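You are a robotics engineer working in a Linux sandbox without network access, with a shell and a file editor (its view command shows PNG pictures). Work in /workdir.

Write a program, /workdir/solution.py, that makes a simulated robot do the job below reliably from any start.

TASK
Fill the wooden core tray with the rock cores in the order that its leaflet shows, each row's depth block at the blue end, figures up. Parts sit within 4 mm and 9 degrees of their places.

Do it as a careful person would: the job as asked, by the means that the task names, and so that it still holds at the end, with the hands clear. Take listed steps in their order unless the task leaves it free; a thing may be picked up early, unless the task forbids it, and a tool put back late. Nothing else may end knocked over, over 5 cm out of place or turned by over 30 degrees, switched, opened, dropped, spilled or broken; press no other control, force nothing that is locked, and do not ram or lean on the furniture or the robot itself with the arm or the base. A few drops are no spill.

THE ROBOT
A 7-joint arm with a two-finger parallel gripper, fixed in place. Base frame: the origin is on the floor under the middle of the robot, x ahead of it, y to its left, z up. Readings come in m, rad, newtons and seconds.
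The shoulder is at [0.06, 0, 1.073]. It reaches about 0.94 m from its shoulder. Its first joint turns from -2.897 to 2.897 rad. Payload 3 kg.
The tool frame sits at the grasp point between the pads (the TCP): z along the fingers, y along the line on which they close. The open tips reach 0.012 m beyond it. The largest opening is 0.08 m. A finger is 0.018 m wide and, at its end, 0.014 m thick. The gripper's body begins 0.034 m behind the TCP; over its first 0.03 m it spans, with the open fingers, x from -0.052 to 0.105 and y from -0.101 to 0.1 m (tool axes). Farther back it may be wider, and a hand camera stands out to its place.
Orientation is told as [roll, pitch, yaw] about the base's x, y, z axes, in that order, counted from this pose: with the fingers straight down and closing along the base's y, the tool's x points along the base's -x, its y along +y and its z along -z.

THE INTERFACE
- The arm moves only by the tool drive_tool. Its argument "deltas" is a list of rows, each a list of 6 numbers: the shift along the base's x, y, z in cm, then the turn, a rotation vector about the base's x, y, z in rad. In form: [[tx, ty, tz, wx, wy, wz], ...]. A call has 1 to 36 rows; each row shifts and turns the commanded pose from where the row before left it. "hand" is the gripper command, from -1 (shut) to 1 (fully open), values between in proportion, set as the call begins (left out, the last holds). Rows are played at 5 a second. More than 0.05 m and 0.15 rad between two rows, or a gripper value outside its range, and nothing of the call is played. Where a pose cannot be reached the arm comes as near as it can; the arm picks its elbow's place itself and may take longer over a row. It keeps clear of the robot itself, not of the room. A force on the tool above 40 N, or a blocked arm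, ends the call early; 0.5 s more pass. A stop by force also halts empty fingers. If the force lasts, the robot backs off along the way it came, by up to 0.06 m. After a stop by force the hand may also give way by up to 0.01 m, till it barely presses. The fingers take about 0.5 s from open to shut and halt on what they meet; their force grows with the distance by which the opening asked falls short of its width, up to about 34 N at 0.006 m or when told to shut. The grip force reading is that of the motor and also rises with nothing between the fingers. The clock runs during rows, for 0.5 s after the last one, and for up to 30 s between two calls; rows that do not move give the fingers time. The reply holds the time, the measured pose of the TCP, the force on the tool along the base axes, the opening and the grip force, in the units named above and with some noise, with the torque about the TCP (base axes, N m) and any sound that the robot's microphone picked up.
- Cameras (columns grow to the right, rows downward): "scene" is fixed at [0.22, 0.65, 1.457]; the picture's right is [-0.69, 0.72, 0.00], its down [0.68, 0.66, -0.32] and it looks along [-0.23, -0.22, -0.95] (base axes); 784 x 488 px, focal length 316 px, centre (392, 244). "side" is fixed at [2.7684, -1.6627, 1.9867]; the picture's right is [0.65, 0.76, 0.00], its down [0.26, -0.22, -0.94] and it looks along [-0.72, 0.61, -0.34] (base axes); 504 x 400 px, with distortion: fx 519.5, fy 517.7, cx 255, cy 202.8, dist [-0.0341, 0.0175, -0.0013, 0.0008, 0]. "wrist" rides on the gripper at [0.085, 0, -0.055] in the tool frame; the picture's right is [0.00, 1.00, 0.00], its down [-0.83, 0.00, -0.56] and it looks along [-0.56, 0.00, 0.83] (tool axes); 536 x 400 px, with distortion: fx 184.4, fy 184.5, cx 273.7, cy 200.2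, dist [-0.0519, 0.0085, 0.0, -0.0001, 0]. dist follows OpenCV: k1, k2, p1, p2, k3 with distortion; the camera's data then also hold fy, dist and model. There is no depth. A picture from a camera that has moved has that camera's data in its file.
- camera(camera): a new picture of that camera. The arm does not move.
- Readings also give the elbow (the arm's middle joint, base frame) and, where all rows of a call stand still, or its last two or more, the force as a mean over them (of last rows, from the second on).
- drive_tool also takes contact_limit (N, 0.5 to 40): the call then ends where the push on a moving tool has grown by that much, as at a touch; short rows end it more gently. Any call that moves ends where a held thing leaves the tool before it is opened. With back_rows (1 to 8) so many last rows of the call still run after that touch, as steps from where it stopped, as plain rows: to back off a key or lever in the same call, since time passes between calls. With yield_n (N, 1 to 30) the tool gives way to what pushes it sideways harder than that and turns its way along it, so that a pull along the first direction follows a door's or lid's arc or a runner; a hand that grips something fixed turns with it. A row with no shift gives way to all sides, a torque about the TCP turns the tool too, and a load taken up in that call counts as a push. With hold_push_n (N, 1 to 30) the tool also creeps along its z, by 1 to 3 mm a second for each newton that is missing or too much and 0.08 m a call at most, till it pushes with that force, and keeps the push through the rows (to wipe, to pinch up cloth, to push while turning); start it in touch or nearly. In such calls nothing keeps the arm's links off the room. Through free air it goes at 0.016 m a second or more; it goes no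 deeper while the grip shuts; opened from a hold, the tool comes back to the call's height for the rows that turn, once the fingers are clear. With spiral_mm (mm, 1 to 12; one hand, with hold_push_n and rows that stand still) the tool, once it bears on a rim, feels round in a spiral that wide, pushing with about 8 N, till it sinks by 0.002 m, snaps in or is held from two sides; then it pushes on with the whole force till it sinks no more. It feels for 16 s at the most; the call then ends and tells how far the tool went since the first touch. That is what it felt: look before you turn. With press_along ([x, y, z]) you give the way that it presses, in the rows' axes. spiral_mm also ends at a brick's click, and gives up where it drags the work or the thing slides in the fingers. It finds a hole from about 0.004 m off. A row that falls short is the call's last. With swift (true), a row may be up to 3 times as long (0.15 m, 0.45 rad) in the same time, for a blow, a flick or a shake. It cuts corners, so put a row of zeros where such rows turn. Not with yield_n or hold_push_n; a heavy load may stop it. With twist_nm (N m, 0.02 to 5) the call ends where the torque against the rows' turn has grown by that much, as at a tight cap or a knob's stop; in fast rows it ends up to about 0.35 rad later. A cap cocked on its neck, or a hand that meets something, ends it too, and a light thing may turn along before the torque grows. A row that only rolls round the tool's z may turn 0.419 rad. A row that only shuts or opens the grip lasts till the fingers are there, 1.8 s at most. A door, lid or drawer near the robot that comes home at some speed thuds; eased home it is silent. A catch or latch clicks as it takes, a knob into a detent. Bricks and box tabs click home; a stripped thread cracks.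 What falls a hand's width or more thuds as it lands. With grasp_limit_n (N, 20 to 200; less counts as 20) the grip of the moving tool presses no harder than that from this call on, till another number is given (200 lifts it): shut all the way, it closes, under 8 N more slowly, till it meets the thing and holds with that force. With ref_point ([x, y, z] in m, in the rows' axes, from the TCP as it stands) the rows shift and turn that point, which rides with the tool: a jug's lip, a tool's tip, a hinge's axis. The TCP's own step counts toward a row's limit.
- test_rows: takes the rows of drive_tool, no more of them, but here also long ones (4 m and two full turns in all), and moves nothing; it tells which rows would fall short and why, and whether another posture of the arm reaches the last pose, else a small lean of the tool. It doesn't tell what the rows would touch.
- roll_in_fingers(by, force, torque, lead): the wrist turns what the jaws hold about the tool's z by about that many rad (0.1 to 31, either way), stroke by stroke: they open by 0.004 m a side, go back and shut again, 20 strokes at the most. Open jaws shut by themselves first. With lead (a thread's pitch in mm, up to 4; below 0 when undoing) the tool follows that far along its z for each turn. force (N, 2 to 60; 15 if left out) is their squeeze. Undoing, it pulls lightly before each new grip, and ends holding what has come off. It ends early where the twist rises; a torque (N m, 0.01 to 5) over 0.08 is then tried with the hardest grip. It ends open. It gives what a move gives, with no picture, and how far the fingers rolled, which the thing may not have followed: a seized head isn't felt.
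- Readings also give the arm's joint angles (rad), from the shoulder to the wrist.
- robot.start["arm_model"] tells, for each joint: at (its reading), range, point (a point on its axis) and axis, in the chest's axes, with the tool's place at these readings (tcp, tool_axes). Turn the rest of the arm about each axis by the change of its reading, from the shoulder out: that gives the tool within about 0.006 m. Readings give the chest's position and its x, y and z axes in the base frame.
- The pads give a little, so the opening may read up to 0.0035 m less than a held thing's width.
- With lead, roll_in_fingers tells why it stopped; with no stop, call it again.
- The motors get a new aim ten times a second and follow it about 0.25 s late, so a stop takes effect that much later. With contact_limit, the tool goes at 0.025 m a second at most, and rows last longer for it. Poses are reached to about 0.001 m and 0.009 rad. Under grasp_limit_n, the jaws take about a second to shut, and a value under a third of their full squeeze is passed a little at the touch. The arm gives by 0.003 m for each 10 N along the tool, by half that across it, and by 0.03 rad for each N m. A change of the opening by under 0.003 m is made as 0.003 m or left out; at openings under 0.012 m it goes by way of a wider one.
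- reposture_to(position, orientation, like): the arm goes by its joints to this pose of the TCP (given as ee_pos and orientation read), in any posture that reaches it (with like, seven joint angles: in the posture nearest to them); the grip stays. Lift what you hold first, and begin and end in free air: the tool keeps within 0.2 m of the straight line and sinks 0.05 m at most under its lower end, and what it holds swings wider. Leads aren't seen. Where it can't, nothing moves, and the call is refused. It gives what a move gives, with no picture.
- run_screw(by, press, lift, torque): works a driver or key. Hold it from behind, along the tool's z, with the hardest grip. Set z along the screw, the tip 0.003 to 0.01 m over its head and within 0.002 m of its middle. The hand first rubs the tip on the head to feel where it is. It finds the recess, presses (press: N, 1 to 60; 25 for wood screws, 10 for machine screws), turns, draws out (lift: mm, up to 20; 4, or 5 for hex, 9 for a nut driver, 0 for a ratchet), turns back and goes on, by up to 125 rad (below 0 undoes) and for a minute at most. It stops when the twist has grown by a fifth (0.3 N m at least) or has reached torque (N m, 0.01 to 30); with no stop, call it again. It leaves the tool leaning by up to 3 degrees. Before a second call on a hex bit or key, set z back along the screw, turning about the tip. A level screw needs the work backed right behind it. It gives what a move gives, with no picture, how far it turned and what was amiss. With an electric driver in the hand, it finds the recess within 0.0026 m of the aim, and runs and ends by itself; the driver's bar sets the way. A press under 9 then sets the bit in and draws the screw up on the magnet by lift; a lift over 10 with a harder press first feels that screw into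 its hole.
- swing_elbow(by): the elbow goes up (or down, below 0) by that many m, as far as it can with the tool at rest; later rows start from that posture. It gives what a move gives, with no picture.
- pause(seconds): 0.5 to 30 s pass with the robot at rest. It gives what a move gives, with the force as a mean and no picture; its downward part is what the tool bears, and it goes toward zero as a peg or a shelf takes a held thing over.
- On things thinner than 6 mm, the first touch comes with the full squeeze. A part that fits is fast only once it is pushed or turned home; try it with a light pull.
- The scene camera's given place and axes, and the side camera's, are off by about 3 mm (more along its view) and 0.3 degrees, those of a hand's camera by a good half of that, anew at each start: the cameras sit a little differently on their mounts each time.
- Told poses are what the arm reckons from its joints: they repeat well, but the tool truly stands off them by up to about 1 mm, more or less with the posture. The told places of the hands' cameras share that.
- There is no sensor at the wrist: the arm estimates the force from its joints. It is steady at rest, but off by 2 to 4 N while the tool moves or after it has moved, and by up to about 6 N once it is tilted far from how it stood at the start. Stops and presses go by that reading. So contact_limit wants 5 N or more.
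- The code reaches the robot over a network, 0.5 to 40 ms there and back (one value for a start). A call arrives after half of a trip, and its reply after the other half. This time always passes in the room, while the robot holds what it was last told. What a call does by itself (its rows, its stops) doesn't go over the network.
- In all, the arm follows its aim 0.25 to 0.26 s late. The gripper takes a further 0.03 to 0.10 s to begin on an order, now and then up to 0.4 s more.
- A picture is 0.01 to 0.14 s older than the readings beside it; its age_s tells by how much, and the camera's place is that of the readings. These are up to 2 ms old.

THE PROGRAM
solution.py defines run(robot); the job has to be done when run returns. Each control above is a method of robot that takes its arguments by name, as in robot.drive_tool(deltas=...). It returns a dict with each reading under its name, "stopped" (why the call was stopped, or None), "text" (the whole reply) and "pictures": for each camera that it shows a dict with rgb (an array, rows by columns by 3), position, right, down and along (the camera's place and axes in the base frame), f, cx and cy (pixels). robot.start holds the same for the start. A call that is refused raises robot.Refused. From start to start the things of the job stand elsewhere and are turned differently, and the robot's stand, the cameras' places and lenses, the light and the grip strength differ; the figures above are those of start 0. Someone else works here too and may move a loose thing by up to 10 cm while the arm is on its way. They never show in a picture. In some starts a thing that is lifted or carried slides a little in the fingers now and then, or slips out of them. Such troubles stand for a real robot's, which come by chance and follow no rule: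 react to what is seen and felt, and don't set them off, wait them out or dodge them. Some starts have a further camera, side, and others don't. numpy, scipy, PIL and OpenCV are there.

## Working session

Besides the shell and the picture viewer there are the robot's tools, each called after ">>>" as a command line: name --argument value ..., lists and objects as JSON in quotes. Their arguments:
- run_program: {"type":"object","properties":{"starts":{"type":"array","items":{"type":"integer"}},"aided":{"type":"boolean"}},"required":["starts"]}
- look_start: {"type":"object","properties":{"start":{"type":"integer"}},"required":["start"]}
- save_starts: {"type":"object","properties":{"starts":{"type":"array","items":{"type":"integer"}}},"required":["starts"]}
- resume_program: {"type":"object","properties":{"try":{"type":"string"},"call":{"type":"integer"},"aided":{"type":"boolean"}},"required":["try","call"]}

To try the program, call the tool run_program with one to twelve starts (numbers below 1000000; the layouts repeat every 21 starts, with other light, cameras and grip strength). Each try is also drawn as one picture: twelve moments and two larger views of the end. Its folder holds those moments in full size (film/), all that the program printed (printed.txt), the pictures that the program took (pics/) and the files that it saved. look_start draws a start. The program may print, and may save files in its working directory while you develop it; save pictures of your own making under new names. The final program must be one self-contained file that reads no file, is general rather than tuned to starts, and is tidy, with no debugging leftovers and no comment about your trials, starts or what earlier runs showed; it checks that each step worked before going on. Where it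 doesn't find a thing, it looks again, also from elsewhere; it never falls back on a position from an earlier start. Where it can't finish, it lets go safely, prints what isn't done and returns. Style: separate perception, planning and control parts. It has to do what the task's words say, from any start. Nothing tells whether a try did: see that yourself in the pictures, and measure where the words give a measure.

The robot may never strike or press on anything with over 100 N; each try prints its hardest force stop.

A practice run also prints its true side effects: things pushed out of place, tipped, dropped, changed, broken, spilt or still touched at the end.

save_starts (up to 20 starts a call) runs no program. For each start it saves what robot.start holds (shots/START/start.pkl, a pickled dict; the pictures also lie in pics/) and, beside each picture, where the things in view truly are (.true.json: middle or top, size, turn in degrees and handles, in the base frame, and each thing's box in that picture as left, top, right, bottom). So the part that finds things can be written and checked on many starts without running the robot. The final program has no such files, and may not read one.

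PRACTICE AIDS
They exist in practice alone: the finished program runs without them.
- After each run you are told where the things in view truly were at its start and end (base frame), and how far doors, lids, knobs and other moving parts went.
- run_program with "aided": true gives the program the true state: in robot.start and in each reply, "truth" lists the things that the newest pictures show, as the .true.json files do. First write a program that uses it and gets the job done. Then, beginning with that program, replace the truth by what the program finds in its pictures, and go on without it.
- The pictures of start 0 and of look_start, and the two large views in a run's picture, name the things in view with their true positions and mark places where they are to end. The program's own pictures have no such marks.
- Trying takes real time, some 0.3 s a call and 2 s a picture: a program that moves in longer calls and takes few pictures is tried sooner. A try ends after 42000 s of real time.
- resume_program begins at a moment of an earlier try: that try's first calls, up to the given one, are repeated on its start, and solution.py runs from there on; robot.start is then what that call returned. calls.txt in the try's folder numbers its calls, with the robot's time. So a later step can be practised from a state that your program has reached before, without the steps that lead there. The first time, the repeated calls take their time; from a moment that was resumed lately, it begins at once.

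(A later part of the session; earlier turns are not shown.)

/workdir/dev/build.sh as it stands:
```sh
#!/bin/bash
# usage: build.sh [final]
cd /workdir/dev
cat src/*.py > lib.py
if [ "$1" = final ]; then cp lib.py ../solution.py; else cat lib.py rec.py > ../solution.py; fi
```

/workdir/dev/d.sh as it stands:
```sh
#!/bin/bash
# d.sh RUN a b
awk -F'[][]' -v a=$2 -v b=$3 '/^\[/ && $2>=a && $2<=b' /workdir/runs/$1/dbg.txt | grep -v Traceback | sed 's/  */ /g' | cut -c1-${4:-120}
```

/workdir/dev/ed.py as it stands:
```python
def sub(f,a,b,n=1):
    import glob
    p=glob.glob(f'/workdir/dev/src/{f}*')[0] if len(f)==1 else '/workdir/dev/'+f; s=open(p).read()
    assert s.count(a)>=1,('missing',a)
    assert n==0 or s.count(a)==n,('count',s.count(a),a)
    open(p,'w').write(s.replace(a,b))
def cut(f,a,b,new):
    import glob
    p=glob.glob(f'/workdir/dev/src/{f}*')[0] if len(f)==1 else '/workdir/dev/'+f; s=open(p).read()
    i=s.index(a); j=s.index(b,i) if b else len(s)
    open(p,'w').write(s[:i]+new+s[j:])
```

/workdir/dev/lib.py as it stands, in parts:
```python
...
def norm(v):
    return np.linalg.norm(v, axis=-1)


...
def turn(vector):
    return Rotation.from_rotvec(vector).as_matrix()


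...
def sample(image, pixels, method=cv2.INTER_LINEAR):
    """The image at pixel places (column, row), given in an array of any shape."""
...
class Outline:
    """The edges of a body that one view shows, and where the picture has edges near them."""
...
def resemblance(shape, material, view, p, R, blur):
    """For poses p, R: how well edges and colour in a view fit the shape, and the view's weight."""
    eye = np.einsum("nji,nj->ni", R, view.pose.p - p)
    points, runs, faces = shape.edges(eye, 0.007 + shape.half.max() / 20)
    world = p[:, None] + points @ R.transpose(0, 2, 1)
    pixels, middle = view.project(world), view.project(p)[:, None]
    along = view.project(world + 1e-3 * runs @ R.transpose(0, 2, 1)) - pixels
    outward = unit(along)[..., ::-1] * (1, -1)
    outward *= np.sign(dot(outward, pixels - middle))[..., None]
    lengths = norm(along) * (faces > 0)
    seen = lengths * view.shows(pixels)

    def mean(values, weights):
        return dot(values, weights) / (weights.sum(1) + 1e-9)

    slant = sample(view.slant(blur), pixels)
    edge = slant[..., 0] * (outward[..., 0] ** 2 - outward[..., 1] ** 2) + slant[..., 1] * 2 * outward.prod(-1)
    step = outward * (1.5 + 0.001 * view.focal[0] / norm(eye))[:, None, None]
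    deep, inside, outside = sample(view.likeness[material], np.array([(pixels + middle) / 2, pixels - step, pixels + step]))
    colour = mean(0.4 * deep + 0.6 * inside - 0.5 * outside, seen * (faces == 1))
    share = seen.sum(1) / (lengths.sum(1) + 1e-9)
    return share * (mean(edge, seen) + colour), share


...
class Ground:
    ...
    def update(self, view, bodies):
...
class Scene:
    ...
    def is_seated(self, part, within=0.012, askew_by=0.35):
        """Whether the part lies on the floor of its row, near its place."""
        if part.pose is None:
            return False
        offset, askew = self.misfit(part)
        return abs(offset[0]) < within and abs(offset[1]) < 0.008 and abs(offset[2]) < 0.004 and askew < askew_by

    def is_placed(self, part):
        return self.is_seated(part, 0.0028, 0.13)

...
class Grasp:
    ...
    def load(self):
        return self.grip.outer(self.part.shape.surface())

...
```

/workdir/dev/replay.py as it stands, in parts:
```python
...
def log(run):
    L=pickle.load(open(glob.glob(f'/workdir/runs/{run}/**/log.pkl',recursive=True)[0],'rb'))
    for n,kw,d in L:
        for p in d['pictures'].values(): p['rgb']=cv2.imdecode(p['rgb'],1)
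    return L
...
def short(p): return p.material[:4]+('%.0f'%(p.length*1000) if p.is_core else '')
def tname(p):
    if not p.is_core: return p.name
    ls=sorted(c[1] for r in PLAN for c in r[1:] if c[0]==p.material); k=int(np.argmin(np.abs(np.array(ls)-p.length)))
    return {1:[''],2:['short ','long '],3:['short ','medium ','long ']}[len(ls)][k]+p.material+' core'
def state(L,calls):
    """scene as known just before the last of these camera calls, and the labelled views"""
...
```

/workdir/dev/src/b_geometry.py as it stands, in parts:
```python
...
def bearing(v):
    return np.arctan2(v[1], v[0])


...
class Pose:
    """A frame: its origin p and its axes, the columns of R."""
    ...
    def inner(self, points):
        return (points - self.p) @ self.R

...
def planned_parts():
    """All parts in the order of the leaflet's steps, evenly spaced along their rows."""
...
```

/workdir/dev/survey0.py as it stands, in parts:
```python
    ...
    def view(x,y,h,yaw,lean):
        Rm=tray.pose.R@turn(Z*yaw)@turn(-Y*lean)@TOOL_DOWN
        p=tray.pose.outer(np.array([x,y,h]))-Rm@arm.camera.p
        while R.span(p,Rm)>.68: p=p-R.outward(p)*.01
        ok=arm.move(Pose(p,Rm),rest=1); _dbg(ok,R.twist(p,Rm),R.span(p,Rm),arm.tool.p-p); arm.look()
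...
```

```bash
cd /workdir/dev; cat replay.py | head -50; ls /workdir/runs/016_start42; python - <<'E'
from replay import *
L=pickle.load(open('/workdir/runs/016_start42/log.pkl','rb')); st=L[-1][2]['notes']['state']
tray=Pose(*st['tray']); P=planned_parts(); tr={}
print(tray.p, np.degrees(bearing(tray.R[:,0])))
for i,(n,kw,r) in enumerate(L): tr.update({t['name']:(i,t) for t in r.get('truth',[])})
for p,x in zip(P,st['parts']):
    i,t=tr[tname(p)]
    print(p.name,i,np.round((tray.inner(np.array(t['centre']))-p.place)*1000,1),np.round((tray.inner(x[0])-p.place)*1000,1))
print([ (k,v) for k,v in tr.items() if 'tray' in k])
E
grep -n -E "calib|refit_tray|MOVED|short" /workdir/runs/016_start42/dbg.txt
```

```text
import pickle,cv2,numpy as np,glob
from lib import *
import util
def log(run):
    L=pickle.load(open(glob.glob(f'/workdir/runs/{run}/**/log.pkl',recursive=True)[0],'rb'))
    for n,kw,d in L:
        for p in d['pictures'].values(): p['rgb']=cv2.imdecode(p['rgb'],1)
    return L
class Fake:
    def __init__(s,L): s.start=L[0][2]
def views(run,only=None):
    L=log(run) if isinstance(run,str) else run; arm=Arm(Fake(L)); V=[]
    for i,(n,kw,d) in enumerate(L):
        if 'ee_pos' in d: arm._read(d)
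        if n=='camera' and 'wrist' in d['pictures'] and (only is None or i in only):
            v=View(d['pictures']['wrist']); v.cover_hand(arm.tool,arm.gap); v.call=i; v.tool=arm.tool; v.gap=arm.gap; v.truth={t['name']:t for t in d.get('truth',[])}; V.append(v)
    return arm,View(L[0][2]['pictures']['scene']),V
BLOCK_COLOURS=("red","yellow","white")
def true_body(t):
    w=t['name'].split(); yaw=np.radians(t['yaw'])
    if w[-1]=='block': b=Body(Box(BLOCK_HALF),Pose(t['centre'],turn(Z*(yaw+np.pi/2)))); b.colour=w[0]
    else: b=Body(Cylinder(t['size'][0]),Pose(t['centre'],turn(Z*yaw))); b.colour=w[-2]
    b.name=t['name']; return b
S6=[0,2,3,4,6,7,12,13,14,18,19]
def crop(v,bodies,others=(),size=260,margin=1.5,col=((255,0,255),(0,255,255),(0,255,0)),img=None):
    b=bodies[0]; px=v.project(b.pose.outer(b.shape.surface())); c=(px.min(0)+px.max(0))/2; h=np.ptp(px,axis=0).max()*margin
    k=size/h; M=np.array([[k,0,size/2-k*c[0]],[0,k,size/2-k*c[1]]])
    im=cv2.warpAffine(np.clip(v.rgb if img is None else img,0,255).astype(np.uint8),M,(size,size),flags=cv2.INTER_CUBIC)
    for j,b in enumerate(bodies):
        o=Outline(v,b,others,spacing=max(1,9/k))
        for p in o.pixels: cv2.circle(im,tuple(np.round((M[:,:2]@p+M[:,2])*16).astype(int).tolist()),10,col[min(j,len(col)-1)],-1,cv2.LINE_AA,4)
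    return im
def survey(s):
    cal=pickle.load(open('/workdir/dev/cal6.pkl','rb')); TB=pickle.load(open('/workdir/dev/tb6.pkl','rb'))
    arm,sc,V=views(f'006_start{s}')
    tp,tR,mp,mR=cal[s]; tray=Body(TrayShape(),Pose(tp,tR))
    for v in V: v.pose=v.told@Pose(mp,mR)
    B=[true_body(t) for t in util.truth(s).values() if t['name'].split()[-1] in('core','block')]
    for b in B: b.pose=Pose(*TB[s][b.name])
    return arm,sc,V,tray,B
def short(p): return p.material[:4]+('%.0f'%(p.length*1000) if p.is_core else '')
def tname(p):
    if not p.is_core: return p.name
    ls=sorted(c[1] for r in PLAN for c in r[1:] if c[0]==p.material); k=int(np.argmin(np.abs(np.array(ls)-p.length)))
    return {1:[''],2:['short ','long '],3:['short ','medium ','long ']}[len(ls)][k]+p.material+' core'
def state(L,calls):
    """scene as known just before the last of these camera calls, and the labelled views"""
    arm,sc,V=views(L,calls); st=L[calls[-1]][2]['notes']['state']; S=Scene(); f=lambda x:x and Pose(*x)
    S.tray.pose=S.table=f(st['tray']); S.leaflet=st['leaflet'] and Body(Box(LEAFLET_HALF),f(st['leaflet']))
    for p,x in zip(S.parts,st['parts']):
calls.txt
dbg.txt
film
film.png
log.pkl
pics
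printed.txt
solution.py
[0.41549317 0.48807129 0.74072242] -45.01179632616761
yellow depth block 324 [-1.   1.  -0.7] [-1.9  1.5 -0. ]
red depth block 324 [ 1.1 -1.  -0.7] [-0.8 -0.5 -0. ]
white depth block 324 [ 1.4 -1.3 -0.7] [ 0.2 -0.4 -0. ]
95 mm sandstone core 324 [ 1.  -1.  -0.7] [-0.3 -0.3  0. ]
40 mm sandstone core 324 [ 0.4 -1.7 -0.7] [-0.4 -0.7  0. ]
65 mm sandstone core 324 [ 0.7 -0.9 -0.7] [-0.1 -0.1  0. ]
72 mm limestone core 324 [-1.6  0.5 -0.7] [-1.7  1.   0. ]
48 mm limestone core 324 [ 0.4 -1.1 -0.7] [-0.4 -0.8  0. ]
96 mm limestone core 324 [-0.4 -1.8 -0.7] [-2.2 -0.7 -0. ]
48 mm schist core 324 [ 0.2 -1.1 -0.7] [ 0.5 -0.4  0. ]
80 mm schist core 324 [-0.4 -2.5 -0.7] [-1.1 -1.1  0. ]
68 mm basalt core 324 [ 0.8 -2.7 -0.7] [ 0.4 -1.8 -0. ]
40 mm basalt core 324 [ 1.2 -2.  -0.7] [ 0.2 -0.7 -0. ]
40 mm granite core 324 [ 0.8 -0.6 -0.7] [ 0.2  0.1 -0. ]
72 mm granite core 324 [-0.7  1.6 -0.7] [-0.5  1.3  0. ]
52 mm gneiss core 324 [ 0.9 -4.1 -0.7] [-0.1 -1.7  0. ]
[]
1:[12] calib 0.9750000238418579 [-0.6, -0.2, 2.4] [0.4137, 0.485, 0.7403] -44.7706
2:[12] calib 0.9750000238418579 [-0.6, -0.2, 2.4] [0.4137, 0.485, 0.7403] -44.7705
45:[89] TRAY MOVED
46:[95] refit_tray 0.8907999992370605 [0.4142, 0.4862, 0.7401] -45.1856
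110:[201]   short stopped in row 6: the force on the tool changed by as much as was asked; the commanded pose now lies on the row's line, as far along as the tool got [0.3, 0.2, 1.2]
172:[307] TRAY MOVED
173:[313] refit_tray 0.8819000124931335 [0.4156, 0.4877, 0.7404] -44.8622
179:[323] refit_tray 0.9129999876022339 [0.4155, 0.4881, 0.7407] -45.0118
```

```bash
cd /workdir/dev; cp -r src src_v5; python - <<'E'
from ed import *
sub('g',"return self.is_seated(part, 0.0028, 0.13)","return self.is_seated(part, 0.0024, 0.13)")
sub('f',"""    deep, inside, outside = sample(view.likeness[material], np.array([(pixels + middle) / 2, pixels - step, pixels + step]))
""","""    rings = np.array([(pixels + middle) / 2, pixels - step, pixels + step])
    deep, inside, outside = sample(view.likeness[material], rings)
""")
E
./build.sh; python - <<'E'
import ast,re,collections
src=open('/workdir/dev/lib.py').read(); t=ast.parse(src)
names=collections.Counter(re.findall(r'[A-Za-z_][A-Za-z_0-9]*',src))
defs=set()
for n in ast.walk(t):
    if isinstance(n,(ast.FunctionDef,ast.ClassDef)): defs.add(n.name)
    if isinstance(n,ast.Name) and isinstance(n.ctx,ast.Store): defs.add(n.id)
    if isinstance(n,ast.Attribute) and isinstance(n.ctx,ast.Store): defs.add(n.attr)
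print([d for d in defs if names[d]<2])
for f in ast.walk(t):
    if isinstance(f,ast.FunctionDef):
        st={n.id for n in ast.walk(f) if isinstance(n,ast.Name) and isinstance(n.ctx,ast.Store)}|{a.arg for a in f.args.args}
        ld={n.id for n in ast.walk(f) if isinstance(n,ast.Name) and isinstance(n.ctx,ast.Load)}
        u=st-ld-{'_','self'}
        if u: print(f.name,u)
E
```

```text
['__matmul__', 'on_level']
edges {'eye'}
```

>>> run_program --starts '[50,53,56,58,59,61]'

```text
start 50: the program ran to its end; ended at 626 s after 344 calls; force stops 0; side effects: none; picture: runs/018_start50/film.png
truly, at the start (base frame, m): red depth block middle [0.385, 0.162, 0.759], turned -20.0 degrees; long sandstone core middle [0.11, 0.687, 0.766], turned -59.0 degrees; short sandstone core middle [0.486, 0.025, 0.758], turned 14.0 degrees; medium sandstone core middle [0.287, 0.664, 0.766], turned -59.0 degrees; medium limestone core middle [0.234, 0.616, 0.766], turned -58.0 degrees; yellow depth block middle [0.315, 0.312, 0.759], turned 154.0 degrees; short limestone core middle [0.247, 0.371, 0.758], turned -122.0 degrees; long limestone core middle [0.682, 0.12, 0.766], turned -65.0 degrees; short schist core middle [0.171, 0.723, 0.766], turned -59.0 degrees; long schist core middle [0.447, 0.184, 0.758], turned -85.0 degrees; white depth block middle [0.347, 0.209, 0.759], turned 71.0 degrees; long basalt core middle [0.769, 0.235, 0.763], turned -142.0 degrees; short basalt core middle [0.151, 0.38, 0.758], turned 132.0 degrees; short granite core middle [0.635, 0.22, 0.766], turned -65.0 degrees; long granite core middle [0.05, 0.651, 0.766], turned -59.0 degrees; gneiss core middle [0.231, 0.758, 0.766], turned -59.0 degrees
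truly, at the end (base frame, m): red depth block middle [0.354, 0.552, 0.774], turned 45.0 degrees; long sandstone core middle [0.394, 0.511, 0.773], turned -45.0 degrees; short sandstone core middle [0.443, 0.462, 0.773], turned 134.0 degrees; medium sandstone core middle [0.481, 0.424, 0.773], turned -45.0 degrees; medium limestone core middle [0.531, 0.374, 0.773], turned -45.0 degrees; yellow depth block middle [0.315, 0.514, 0.774], turned -134.0 degrees; short limestone core middle [0.338, 0.488, 0.773], turned -45.0 degrees; long limestone core middle [0.392, 0.436, 0.773], turned -45.0 degrees; short schist core middle [0.443, 0.384, 0.773], turned -45.0 degrees; long schist core middle [0.489, 0.336, 0.773], turned -44.0 degrees; white depth block middle [0.276, 0.472, 0.774], turned 45.0 degrees; long basalt core middle [0.307, 0.441, 0.773], turned -45.0 degrees; short basalt core middle [0.347, 0.403, 0.773], turned 135.0 degrees; short granite core middle [0.375, 0.374, 0.773], turned -45.0 degrees; long granite core middle [0.416, 0.332, 0.773], turned -45.0 degrees; gneiss core middle [0.462, 0.288, 0.773], turned -44.0 degrees
Setback: the 48 mm schist core left the fingers.
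Setback: the 40 mm basalt core left the fingers.
All depth blocks and cores are in their places.

start 53: the program ran to its end; ended at 578 s after 326 calls; force stops 0; side effects: none; picture: runs/018_start53/film.png
truly, at the start (base frame, m): red depth block middle [0.385, 0.02, 0.759], turned -143.0 degrees; long sandstone core middle [0.495, 0.47, 0.766], turned -90.0 degrees; short sandstone core middle [0.415, -0.246, 0.758], turned 100.0 degrees; medium sandstone core middle [0.635, 0.36, 0.766], turned -90.0 degrees; medium limestone core middle [0.565, 0.36, 0.766], turned -90.0 degrees; yellow depth block middle [0.353, 0.198, 0.759], turned -22.0 degrees; short limestone core middle [0.425, 0.36, 0.766], turned -90.0 degrees; long limestone core middle [0.571, -0.286, 0.766], turned -103.0 degrees; short schist core middle [0.598, 0.572, 0.758], turned -148.0 degrees; long schist core middle [0.536, -0.126, 0.766], turned 77.0 degrees; white depth block middle [0.413, 0.173, 0.759], turned -76.0 degrees; long basalt core middle [0.663, -0.194, 0.766], turned -103.0 degrees; short basalt core middle [0.495, 0.36, 0.766], turned -90.0 degrees; short granite core middle [0.595, -0.179, 0.766], turned -103.0 degrees; long granite core middle [0.425, 0.47, 0.766], turned -90.0 degrees; gneiss core middle [0.744, 0.485, 0.758], turned 106.0 degrees
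truly, at the end (base frame, m): red depth block middle [0.64, 0.24, 0.774], turned -180.0 degrees; long sandstone core middle [0.64, 0.183, 0.773], turned -90.0 degrees; short sandstone core middle [0.641, 0.113, 0.773], turned 90.0 degrees; medium sandstone core middle [0.641, 0.06, 0.773], turned -90.0 degrees; medium limestone core middle [0.64, -0.011, 0.773], turned -90.0 degrees; yellow depth block middle [0.586, 0.239, 0.774], turned 0.0 degrees; short limestone core middle [0.586, 0.205, 0.773], turned -90.0 degrees; long limestone core middle [0.586, 0.131, 0.773], turned -90.0 degrees; short schist core middle [0.586, 0.058, 0.773], turned -89.0 degrees; long schist core middle [0.585, -0.008, 0.773], turned 90.0 degrees; white depth block middle [0.529, 0.24, 0.774], turned 0.0 degrees; long basalt core middle [0.53, 0.196, 0.773], turned -90.0 degrees; short basalt core middle [0.529, 0.14, 0.773], turned -90.0 degrees; short granite core middle [0.53, 0.098, 0.773], turned -90.0 degrees; long granite core middle [0.531, 0.042, 0.773], turned -90.0 degrees; gneiss core middle [0.531, -0.021, 0.773], turned 90.0 degrees
Setback: the 40 mm basalt core left the fingers.
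All depth blocks and cores are in their places.

start 56: the program ran to its end; ended at 596 s after 325 calls; force stops 0; side effects: none; picture: runs/018_start56/film.png
truly, at the start (base frame, m): red depth block middle [0.332, -0.236, 0.759], turned -156.0 degrees; long sandstone core middle [0.719, -0.03, 0.766], turned -138.0 degrees; short sandstone core middle [0.128, -0.376, 0.758], turned 118.0 degrees; medium sandstone core middle [0.732, -0.207, 0.766], turned -138.0 degrees; medium limestone core middle [0.685, -0.155, 0.766], turned -138.0 degrees; yellow depth block middle [0.404, -0.112, 0.759], turned -112.0 degrees; short limestone core middle [0.464, -0.049, 0.758], turned 52.0 degrees; long limestone core middle [0.151, -0.592, 0.766], turned -134.0 degrees; short schist core middle [0.766, -0.081, 0.766], turned -138.0 degrees; long schist core middle [0.212, -0.341, 0.758], turned 144.0 degrees; white depth block middle [0.423, -0.206, 0.759], turned -174.0 degrees; long basalt core middle [0.278, -0.561, 0.766], turned -134.0 degrees; short basalt core middle [0.638, -0.104, 0.766], turned -138.0 degrees; short granite core middle [0.227, -0.512, 0.766], turned -134.0 degrees; long granite core middle [0.728, 0.219, 0.758], turned -1.0 degrees; gneiss core middle [0.857, -0.173, 0.762], turned -71.0 degrees
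truly, at the end (base frame, m): red depth block middle [0.623, -0.285, 0.774], turned 135.0 degrees; long sandstone core middle [0.582, -0.324, 0.773], turned -135.0 degrees; short sandstone core middle [0.531, -0.374, 0.773], turned -134.0 degrees; medium sandstone core middle [0.493, -0.412, 0.773], turned -134.0 degrees; medium limestone core middle [0.445, -0.461, 0.773], turned -135.0 degrees; yellow depth block middle [0.585, -0.245, 0.774], turned -46.0 degrees; short limestone core middle [0.559, -0.27, 0.773], turned 46.0 degrees; long limestone core middle [0.507, -0.322, 0.773], turned -135.0 degrees; short schist core middle [0.455, -0.373, 0.773], turned -135.0 degrees; long schist core middle [0.408, -0.419, 0.773], turned -135.0 degrees; white depth block middle [0.544, -0.205, 0.774], turned 135.0 degrees; long basalt core middle [0.514, -0.237, 0.773], turned -135.0 degrees; short basalt core middle [0.474, -0.276, 0.773], turned -135.0 degrees; short granite core middle [0.445, -0.306, 0.773], turned -135.0 degrees; long granite core middle [0.405, -0.347, 0.773], turned 45.0 degrees; gneiss core middle [0.36, -0.392, 0.773], turned -135.0 degrees
All depth blocks and cores are in their places.

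start 58: the program ran to its end; ended at 579 s after 324 calls; force stops 0; side effects: none; picture: runs/018_start58/film.png
truly, at the start (base frame, m): red depth block middle [0.315, 0.258, 0.759], turned 136.0 degrees; long sandstone core middle [0.088, 0.612, 0.766], turned -45.0 degrees; short sandstone core middle [0.477, 0.056, 0.758], turned -35.0 degrees; medium sandstone core middle [0.409, 0.67, 0.758], turned -42.0 degrees; medium limestone core middle [0.216, 0.583, 0.766], turned -45.0 degrees; yellow depth block middle [0.193, 0.372, 0.759], turned 12.0 degrees; short limestone core middle [0.045, 0.477, 0.758], turned -30.0 degrees; long limestone core middle [0.878, 0.08, 0.758], turned -130.0 degrees; short schist core middle [0.093, 0.775, 0.758], turned 49.0 degrees; long schist core middle [0.565, 0.146, 0.766], turned -26.0 degrees; white depth block middle [0.242, 0.409, 0.759], turned -74.0 degrees; long basalt core middle [0.626, 0.272, 0.766], turned -26.0 degrees; short basalt core middle [0.166, 0.534, 0.766], turned -45.0 degrees; short granite core middle [0.595, 0.209, 0.766], turned -26.0 degrees; long granite core middle [0.039, 0.562, 0.766], turned -45.0 degrees; gneiss core middle [0.315, 0.754, 0.758], turned 106.0 degrees
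truly, at the end (base frame, m): red depth block middle [0.355, 0.553, 0.774], turned -135.0 degrees; long sandstone core middle [0.395, 0.511, 0.773], turned -45.0 degrees; short sandstone core middle [0.445, 0.461, 0.773], turned -45.0 degrees; medium sandstone core middle [0.483, 0.424, 0.773], turned -45.0 degrees; medium limestone core middle [0.531, 0.375, 0.773], turned -45.0 degrees; yellow depth block middle [0.317, 0.512, 0.774], turned 45.0 degrees; short limestone core middle [0.34, 0.488, 0.773], turned -45.0 degrees; long limestone core middle [0.392, 0.439, 0.773], turned -45.0 degrees; short schist core middle [0.444, 0.385, 0.773], turned -44.0 degrees; long schist core middle [0.49, 0.338, 0.773], turned -45.0 degrees; white depth block middle [0.275, 0.473, 0.774], turned 45.0 degrees; long basalt core middle [0.307, 0.442, 0.773], turned -45.0 degrees; short basalt core middle [0.346, 0.404, 0.773], turned -45.0 degrees; short granite core middle [0.375, 0.374, 0.773], turned -45.0 degrees; long granite core middle [0.416, 0.334, 0.773], turned -45.0 degrees; gneiss core middle [0.46, 0.288, 0.773], turned 136.0 degrees
All depth blocks and cores are in their places.

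start 59: the program ran to its end; ended at 588 s after 315 calls; force stops 0; side effects: none; picture: runs/018_start59/film.png
truly, at the start (base frame, m): red depth block middle [0.459, 0.08, 0.759], turned 27.0 degrees; long sandstone core middle [0.088, 0.541, 0.766], turned -45.0 degrees; short sandstone core middle [0.566, -0.052, 0.758], turned 123.0 degrees; medium sandstone core middle [0.409, 0.576, 0.758], turned 84.0 degrees; medium limestone core middle [0.216, 0.513, 0.766], turned -45.0 degrees; yellow depth block middle [0.264, 0.262, 0.759], turned -163.0 degrees; short limestone core middle [0.217, 0.356, 0.758], turned -46.0 degrees; long limestone core middle [0.685, 0.08, 0.766], turned -42.0 degrees; short schist core middle [0.138, 0.59, 0.766], turned -45.0 degrees; long schist core middle [0.415, 0.123, 0.758], turned -149.0 degrees; white depth block middle [0.323, 0.186, 0.759], turned -109.0 degrees; long basalt core middle [0.65, 0.206, 0.766], turned -42.0 degrees; short basalt core middle [0.166, 0.463, 0.766], turned -45.0 degrees; short granite core middle [0.603, 0.154, 0.766], turned -42.0 degrees; long granite core middle [0.105, 0.335, 0.758], turned 129.0 degrees; gneiss core middle [0.268, 0.643, 0.758], turned -40.0 degrees
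truly, at the end (base frame, m): red depth block middle [0.354, 0.481, 0.774], turned 45.0 degrees; long sandstone core middle [0.395, 0.44, 0.773], turned -44.0 degrees; short sandstone core middle [0.443, 0.392, 0.773], turned 134.0 degrees; medium sandstone core middle [0.484, 0.354, 0.773], turned 135.0 degrees; medium limestone core middle [0.531, 0.303, 0.773], turned -45.0 degrees; yellow depth block middle [0.315, 0.442, 0.774], turned -133.0 degrees; short limestone core middle [0.338, 0.418, 0.773], turned -42.0 degrees; long limestone core middle [0.392, 0.366, 0.773], turned -45.0 degrees; short schist core middle [0.443, 0.313, 0.773], turned -44.0 degrees; long schist core middle [0.491, 0.267, 0.773], turned -44.0 degrees; white depth block middle [0.275, 0.402, 0.774], turned -135.0 degrees; long basalt core middle [0.307, 0.371, 0.773], turned -45.0 degrees; short basalt core middle [0.346, 0.332, 0.773], turned -45.0 degrees; short granite core middle [0.376, 0.302, 0.773], turned -45.0 degrees; long granite core middle [0.417, 0.262, 0.773], turned 135.0 degrees; gneiss core middle [0.462, 0.219, 0.773], turned -45.0 degrees
All depth blocks and cores are in their places.

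start 61: the program ran to its end; ended at 695 s after 390 calls; force stops 0; side effects: none; picture: runs/018_start61/film.png
truly, at the start (base frame, m): red depth block middle [0.548, -0.001, 0.759], turned 89.0 degrees; long sandstone core middle [0.609, 0.422, 0.766], turned -84.0 degrees; short sandstone core middle [0.476, -0.218, 0.758], turned -86.0 degrees; medium sandstone core middle [0.76, 0.326, 0.766], turned -84.0 degrees; medium limestone core middle [0.69, 0.319, 0.766], turned -84.0 degrees; yellow depth block middle [0.559, 0.056, 0.759], turned -164.0 degrees; short limestone core middle [0.462, 0.306, 0.758], turned -124.0 degrees; long limestone core middle [0.668, -0.317, 0.766], turned -93.0 degrees; short schist core middle [0.679, 0.429, 0.766], turned -84.0 degrees; long schist core middle [0.493, -0.086, 0.758], turned 57.0 degrees; white depth block middle [0.492, 0.132, 0.759], turned -137.0 degrees; long basalt core middle [0.745, -0.211, 0.766], turned -93.0 degrees; short basalt core middle [0.581, 0.327, 0.766], turned -85.0 degrees; short granite core middle [0.675, -0.207, 0.766], turned -93.0 degrees; long granite core middle [0.54, 0.415, 0.766], turned -84.0 degrees; gneiss core middle [0.8, 0.493, 0.762], turned -170.0 degrees
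truly, at the end (base frame, m): red depth block middle [0.741, 0.19, 0.774], turned -180.0 degrees; long sandstone core middle [0.74, 0.133, 0.773], turned -90.0 degrees; short sandstone core middle [0.741, 0.062, 0.773], turned -89.0 degrees; medium sandstone core middle [0.74, 0.009, 0.773], turned -89.0 degrees; medium limestone core middle [0.74, -0.061, 0.773], turned -90.0 degrees; yellow depth block middle [0.685, 0.19, 0.774], turned 179.0 degrees; short limestone core middle [0.686, 0.157, 0.773], turned -90.0 degrees; long limestone core middle [0.685, 0.082, 0.773], turned -90.0 degrees; short schist core middle [0.685, 0.009, 0.773], turned -90.0 degrees; long schist core middle [0.685, -0.058, 0.773], turned 90.0 degrees; white depth block middle [0.629, 0.19, 0.774], turned 180.0 degrees; long basalt core middle [0.63, 0.146, 0.773], turned -90.0 degrees; short basalt core middle [0.63, 0.09, 0.773], turned -91.0 degrees; short granite core middle [0.629, 0.049, 0.773], turned -90.0 degrees; long granite core middle [0.63, -0.009, 0.773], turned -90.0 degrees; gneiss core middle [0.63, -0.072, 0.773], turned 90.0 degrees
Setback: the 72 mm limestone core is not where it was.
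Setback: the 72 mm limestone core is not where it was.
Setback: the 72 mm limestone core is not where it was.
All depth blocks and cores are in their places.
```

```bash
cd /workdir/dev; python rep.py 018; for s in 50 53 56 58 59 61; do grep -E "calib|refit_tray" ../runs/018_start$s/dbg.txt | sed -n '2p;$p'; done; cat util.py | head -30
```

```text
== 018_start53 [326] cpu 79.4873
   [240]   short row 7 the held thing left th [0.3, -0.4, -0.5]
   [240] SETBACK the 40 mm basalt core left the fingers
   seen x 1.0 -0.2 0.1 -1.0 -0.6 -1.6 -1.2 0.6 -0.4 -0.2 -0.7 -0.2 0.1 0.3 -0.2 -1.7 max xy 1.8
== 018_start58 [324] cpu 78.9044
   [72] SLID
   [165]   short row 15 the force on the tool  [0.2, -0.2, 1.6]
   seen x 1.6 -0.2 0.4 0.1 0.9 0.2 -1.4 0.4 -0.9 -0.2 -0.9 0.3 -0.5 -0.2 -0.6 -1.4 max xy 2.4
== 018_start56 [325] cpu 83.6321
   [72] SLID
   seen x -0.7 -0.2 0.5 -0.2 1.4 1.0 -0.9 0.4 0.2 0.4 -0.8 -0.2 0.3 0.4 0.5 -0.3 max xy 1.7
== 018_start59 [315] cpu 108.6656
   seen x -0.6 -0.2 -0.4 -1.1 -1.6 -0.3 -1.6 -1.5 -0.7 -0.5 -0.2 -0.2 -0.5 0.1 0.3 -1.3 max xy 1.8
== 018_start50 [344] cpu 98.9246
   [189]   short row 6 the held thing left th [0.0, 0.9, -9.3]
   [189] SETBACK the 48 mm schist core left the fingers
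   [255]   short row 7 the held thing left th [-95.8, -10.5, -0.5]
   [255] SETBACK the 40 mm basalt core left the fingers
   seen x -0.8 -0.5 0.6 -1.5 -1.0 -1.7 -1.3 -1.3 0.3 -0.1 -0.5 0.5 0.1 -0.7 0.2 -0.3 max xy 1.7
== 018_start61 [390] cpu 121.7893
   [35] PICKED yell tilt 0 w [18.0, 32.0, 18.1] grip [-2.1, 0.0, 11.5] twist 3.3 direct False
   [36] ASIDE yell [-0.0407, -0.143, 0.031]
   [134]      confirm lime72 False 1 [0.3, 0.32] none
   [134] SETBACK the 72 mm limestone core is not where it was
   [142]      confirm lime72 False 1 [0.0, 0.42] none
   [142] SETBACK the 72 mm limestone core is not where it was
   [150]      confirm lime72 False 1 [0.0, 0.22] none
   [150] SETBACK the 72 mm limestone core is not where it was
   [156] review 3 missing ['lime72']
   [315] TRAY MOVED
   [349] PICKED gnei52 tilt 39 w [36.0, 50.0, 35.9] grip [3.9, -0.0, 15.0] twist 2.5 direct False
   [350] ASIDE gnei52 [-0.4599, -0.1571, 0.0325]
   seen x -0.3 -0.7 -0.3 -1.6 -0.2 -1.1 -1.0 -1.2 -1.5 -1.2 -0.4 -0.4 -0.3 -0.1 -0.2 -0.8 max xy 1.6
[12] calib 0.9718999862670898 [-1.5, -1.9, 1.0] [0.4132, 0.4126, 0.7395] -44.9297
[343] refit_tray 0.9736999869346619 [0.4129, 0.413, 0.7394] -44.9211
[12] calib 0.9613000154495239 [-1.4, -0.8, 3.7] [0.5848, 0.1005, 0.7399] -89.93
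[325] refit_tray 0.9714000225067139 [0.5849, 0.1006, 0.7399] -89.9224
[12] calib 0.9605000019073486 [-2.1, -0.2, 1.6] [0.4843, -0.3434, 0.7393] -135.0813
[324] refit_tray 0.9710000157356262 [0.4849, -0.343, 0.7394] -135.1293
[12] calib 0.9635999798774719 [-0.7, 0.7, 0.0] [0.4138, 0.414, 0.7397] -45.0119
[323] refit_tray 0.965499997138977 [0.4135, 0.4143, 0.7397] -45.0378
[12] calib 0.9728000164031982 [0.5, -0.8, 0.1] [0.4138, 0.342, 0.7399] -44.9192
[314] refit_tray 0.991599977016449 [0.4135, 0.3423, 0.74] -44.8889
[12] calib 0.9836000204086304 [-2.1, -1.0, -1.3] [0.685, 0.0502, 0.7396] -89.964
[389] refit_tray 0.9843999743461609 [0.6849, 0.0506, 0.7396] -89.9455
import pickle,cv2,numpy as np,json,glob
def load(s): return pickle.load(open(f'/workdir/shots/{s}/start.pkl','rb'))
def truth(s):
    T={}
    for f in glob.glob(f'/workdir/shots/{s}/pics/*.true.json'):
        for t in json.load(open(f))['things']: T[t['name']]=t
    return T
def proj(p,X):
    X=np.asarray(X,float)-p['position']
    z=X@p['along']; x=X@p['right']/z; y=X@p['down']/z
    d=p.get('dist')
    if d is not None:
        r=x*x+y*y; k=1+d[0]*r+d[1]*r*r+d[4]*r**3
        x,y=x*k+2*d[2]*x*y+d[3]*(r+2*x*x), y*k+d[2]*(r+2*y*y)+2*d[3]*x*y
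    return np.stack([p['cx']+p['f']*x,p['cy']+p.get('fy',p['f'])*y],-1)
def ray(p,uv):
    uv=np.asarray(uv,float).reshape(-1,2)
    K=np.array([[p['f'],0,p['cx']],[0,p.get('fy',p['f']),p['cy']],[0,0,1]])
    d=np.asarray(p.get('dist',np.zeros(5)),float)
    n=cv2.undistortPointsIter(uv[:,None],K,d,None,None,(3,50,1e-9))[:,0]
    return n[:,:1]*p['right']+n[:,1:]*p['down']+p['along']
def back(p,uv,z):
    r=ray(p,uv); return p['position']+r*((z-p['position'][2])/r[:,2:])
def warp(p,o,ax,ay,w,h,res):
    u,v=np.meshgrid((np.arange(w)-w/2+.5)*res,(np.arange(h)-h/2+.5)*res)
    X=np.asarray(o)+u[...,None]*np.asarray(ax)+v[...,None]*np.asarray(ay)
    m=proj(p,X).astype(np.float32)
    return cv2.remap(p['rgb'],m[...,0],m[...,1],cv2.INTER_CUBIC)
def pic(path):
    p=json.load(open(path+'.json'))
```

View /workdir/runs/018_start50/film.png

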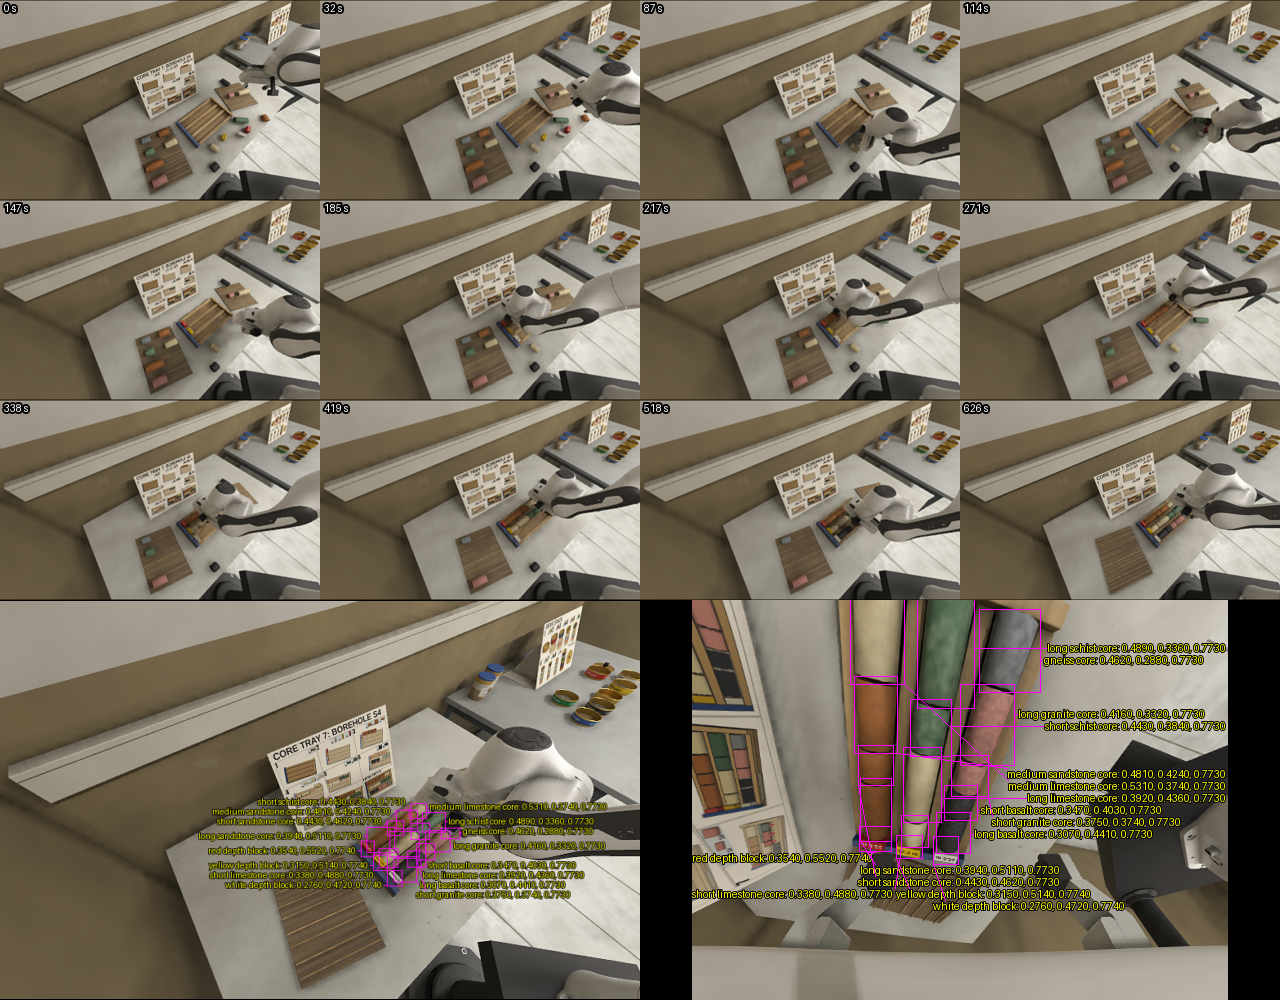

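```bash
cd /workdir/dev; cat > judge.py <<'E'
"""judge.py: lines on stdin 'start trayx trayy yaw : x y x y ...' (mm, in the order of the run's truth output)"""
import sys,numpy as np
from lib import *
P=planned_parts(); order=[P[1]]+P[3:7]+[P[0]]+P[7:11]+[P[2]]+P[11:]
pl=np.array([p.place[:2] for p in order])*1000
for l in sys.stdin:
    if ':' not in l: continue
    a,b=l.split(':'); s,x,y,yaw=map(float,a.split()); q=np.array(b.split(),float).reshape(16,2)
    R=turn(Z*np.radians(yaw))[:2,:2]; e=(q-(x,y))@R-pl
    print(int(s),'max %.1f'%norm(e).max(),order[norm(e).argmax()].name,'| x',' '.join('%.1f'%v for v in e[:,0]),'| y %.1f..%.1f'%(e[:,1].min(),e[:,1].max()))
E
python judge.py <<'E'
50 413.7 413.7 -45 : 354 552 394 511 443 462 481 424 531 374 315 514 338 488 392 436 443 384 489 336 276 472 307 441 347 403 375 374 416 332 462 288
53 585 100 -90 : 640 240 640 183 641 113 641 60 640 -11 586 239 586 205 586 131 586 58 585 -8 529 240 530 196 529 140 530 98 531 42 531 -21
56 484.4 -343 -135 : 623 -285 582 -324 531 -374 493 -412 445 -461 585 -245 559 -270 507 -322 455 -373 408 -419 544 -205 514 -237 474 -276 445 -306 405 -347 360 -392
58 413.7 413.7 -45 : 355 553 395 511 445 461 483 424 531 375 317 512 340 488 392 439 444 385 490 338 275 473 307 442 346 404 375 374 416 334 460 288
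59 413.7 343 -45 : 354 481 395 440 443 392 484 354 531 303 315 442 338 418 392 366 443 313 491 267 275 402 307 371 346 332 376 302 417 262 462 219
61 685 50 -90 : 741 190 740 133 741 62 740 9 740 -61 685 190 686 157 685 82 685 9 685 -58 629 190 630 146 630 90 629 49 630 -9 630 -72
E
./d.sh 018_start61 120 185
```

```text
50 max 1.9 65 mm sandstone core | x -0.7 -1.6 -1.4 -1.9 -1.3 -1.4 -1.4 -0.1 -0.9 -0.1 1.0 0.4 0.1 -1.0 0.3 0.5 | y -1.7..1.1
53 max 2.4 65 mm sandstone core | x -0.7 -1.8 -1.0 -2.2 -1.3 0.3 -0.3 0.0 -0.7 -0.3 -0.4 -0.9 -0.3 0.3 -1.1 -1.6 | y -1.0..1.0
56 max 2.1 yellow depth block | x 0.3 -1.3 1.0 0.5 -1.0 -1.1 0.3 0.2 -0.7 -0.6 -0.2 -0.7 -0.3 -0.0 -0.2 0.0 | y -0.4..2.0
58 max 3.4 96 mm limestone core | x -0.7 -0.9 0.7 -0.4 -2.0 1.4 0.0 -2.2 -0.9 -0.9 -0.4 -0.3 -1.3 -1.0 -1.2 -0.9 | y -1.1..2.5
59 max 2.5 65 mm sandstone core | x -0.5 -0.6 -1.9 -0.2 -1.1 -0.5 -1.9 -0.6 -0.7 0.1 -0.2 -0.1 -0.4 0.6 0.5 -0.7 | y -1.4..2.5
61 max 2.5 48 mm limestone core | x -0.7 -1.8 0.0 -1.2 -1.3 -0.7 -2.3 -1.0 -1.7 -0.3 -0.4 -0.9 -0.3 -0.7 -0.1 -0.6 | y -1.0..1.0
[122] PICKED sand40 tilt 0 w [36.0, 50.0, 35.5] grip [-0.5, -0.0, 5.9] twist 2.1 direct True
[125] held True [0.84, 0.86, 0.91] [0.0, 0.0, -0.0] 
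[132] confirm sand40 True 1 [0.99, 0.99] 
[132] confirm sand95 True 1 [0.97, 0.97] 
[132] SEAT sand40 [-0.5, 0.1, 0.0] 1.3 deg
[134] confirm sand65 True 1 [0.99, 0.99] 
[134] confirm lime72 False 1 [0.3, 0.32] none
[134] SETBACK the 72 mm limestone core is not where it was
[140] confirm yell True 2 [0.28, 0.29] 
[140] confirm red True 2 [0.9, 0.9] 
[140] confirm whit True 2 [0.11, 0.1] 
[140] confirm sand65 True 3 [0.91, 0.92] 
[140] confirm lime48 True 1 [0.29, 0.3] 
[140] confirm schi48 True 3 [0.91, 0.91] 
[140] confirm basa40 True 3 [0.23, 0.22] 
[140] confirm gnei52 True 2 [0.24, 0.71] 
[140] review 3 missing []
[142] confirm sand65 True 1 [1.0, 0.99] 
[142] confirm lime72 False 1 [0.0, 0.42] none
[142] SETBACK the 72 mm limestone core is not where it was
[148] confirm yell True 1 [0.31, 0.29] 
[148] confirm red True 2 [0.43, 0.44] 
[148] confirm whit True 2 [0.13, 0.13] 
[148] confirm sand65 True 3 [0.91, 0.92] 
[148] confirm lime48 True 1 [0.25, 0.25] 
[148] confirm schi48 True 3 [0.91, 0.9] 
[148] confirm basa40 True 3 [0.25, 0.2] 
[148] confirm gran72 True 1 [0.95, 0.9] 
[148] confirm gnei52 True 2 [0.25, 0.7] 
[148] review 3 missing []
[150] confirm sand65 True 1 [0.98, 0.98] 
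[150] confirm lime72 False 1 [0.0, 0.22] none
[150] SETBACK the 72 mm limestone core is not where it was
[156] confirm yell True 2 [0.27, 0.27] 
[156] confirm red True 2 [0.87, 0.88] 
[156] confirm whit True 2 [0.13, 0.09] 
[156] confirm sand65 True 3 [0.91, 0.93] 
[156] confirm lime48 True 1 [0.31, 0.3] 
[156] confirm schi48 True 3 [0.9, 0.91] 
[156] confirm basa40 True 2 [0.23, 0.21] 
[156] confirm gnei52 True 2 [0.34, 0.26] 
[156] review 3 missing ['lime72']
[158] confirm sand65 True 1 [0.98, 0.99] 
[160] confirm sand65 True 1 [0.98, 0.95] 
[160] confirm sand65 True 2 [0.98, 0.96] 
[163] PICKED sand65 tilt 0 w [36.0, 50.0, 35.5] grip [-0.5, -0.0, 5.5] twist 1.2 direct True
[166] held True [0.92, 0.68, 0.93] [-0.0, -0.0, 0.0] 
[173] confirm sand65 True 1 [0.95, 0.93] 
[173] confirm sand40 True 1 [1.0, 0.99] 
[173] confirm sand95 True 1 [0.98, 0.88] 
[173] SEAT sand65 [-1.1, -0.7, 0.0] 0.3 deg
[179] confirm yell True 1 [0.9, 0.88] 
[179] confirm whit True 1 [0.15, 0.1] 
[179] confirm lime48 True 1 [0.31, 0.32] 
[179] confirm schi48 True 3 [0.89, 0.9] 
[179] confirm basa40 True 3 [0.26, 0.2] 
[179] confirm gran72 True 1 [0.98, 0.93] 
[179] confirm gnei52 True 1 [0.35, 0.27] 
[179] review 3 missing []
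[181] confirm lime72 True 1 [0.65, 0.67] 
[183] confirm lime72 True 1 [0.4, 0.39] 
[183] confirm lime72 True 2 [0.35, 0.35] 
```

```bash
cd /workdir/dev; cat > show.py <<'E'
"""show.py RUN part call call ... : crops with the part's known pose (before the call) drawn"""
import sys
from replay import *
run,name=sys.argv[1:3]; calls=list(map(int,sys.argv[3:])); L=log(run); ims=[]
for c in calls:
    S,V=state(L,[c])[-2:]
    v=V[0]; im=np.clip(v.rgb,0,255).astype(np.uint8).copy(); im=cv2.resize(im,None,fx=1.5,fy=1.5,interpolation=cv2.INTER_CUBIC)
    for p in S.parts:
        if p.pose is not None and short(p) in name.split(','):
            for q in Outline(v,p,[],4).pixels: cv2.circle(im,tuple(np.round((q+.5)*1.5-.5).astype(int).tolist()),1,(255,0,255),-1)
    cv2.putText(im,str(c),(5,20),0,.7,(255,255,0),2); ims.append(im[:500])
while len(ims)%2: ims.append(ims[0]*0)
cv2.imwrite('o.png',np.vstack([np.hstack(ims[i:i+2]) for i in range(0,len(ims),2)])[...,::-1])
E
tail -5 replay.py; python show.py 018_start61 lime72 134 142 150 181; ./d.sh 018_start61 183 200
```

```text
def first(run):
    L=pickle.load(open(f'/tmp/first/{run}.pkl','rb'))
    for n,kw,d in L:
        for p in d['pictures'].values(): p['rgb']=cv2.imdecode(p['rgb'],1)
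    return L
[183] confirm lime72 True 1 [0.4, 0.39] 
[183] confirm lime72 True 2 [0.35, 0.35] 
[186] PICKED lime72 tilt 0 w [36.0, 50.0, 35.9] grip [0.1, -0.0, 6.4] twist 1.2 direct True
[189] held True [0.8, 0.78, 0.86] [0.0, 0.0, 0.0] 
[196] confirm lime72 True 1 [0.97, 0.97] 
[196] confirm sand65 True 1 [0.94, 0.94] 
[196] SEAT lime72 [-0.9, -0.1, 0.0] 0.0 deg
[198] confirm lime48 True 1 [0.94, 0.95] 
[200] confirm lime48 True 1 [0.88, 0.89] 
[200] confirm lime48 True 2 [0.93, 0.92] 
```

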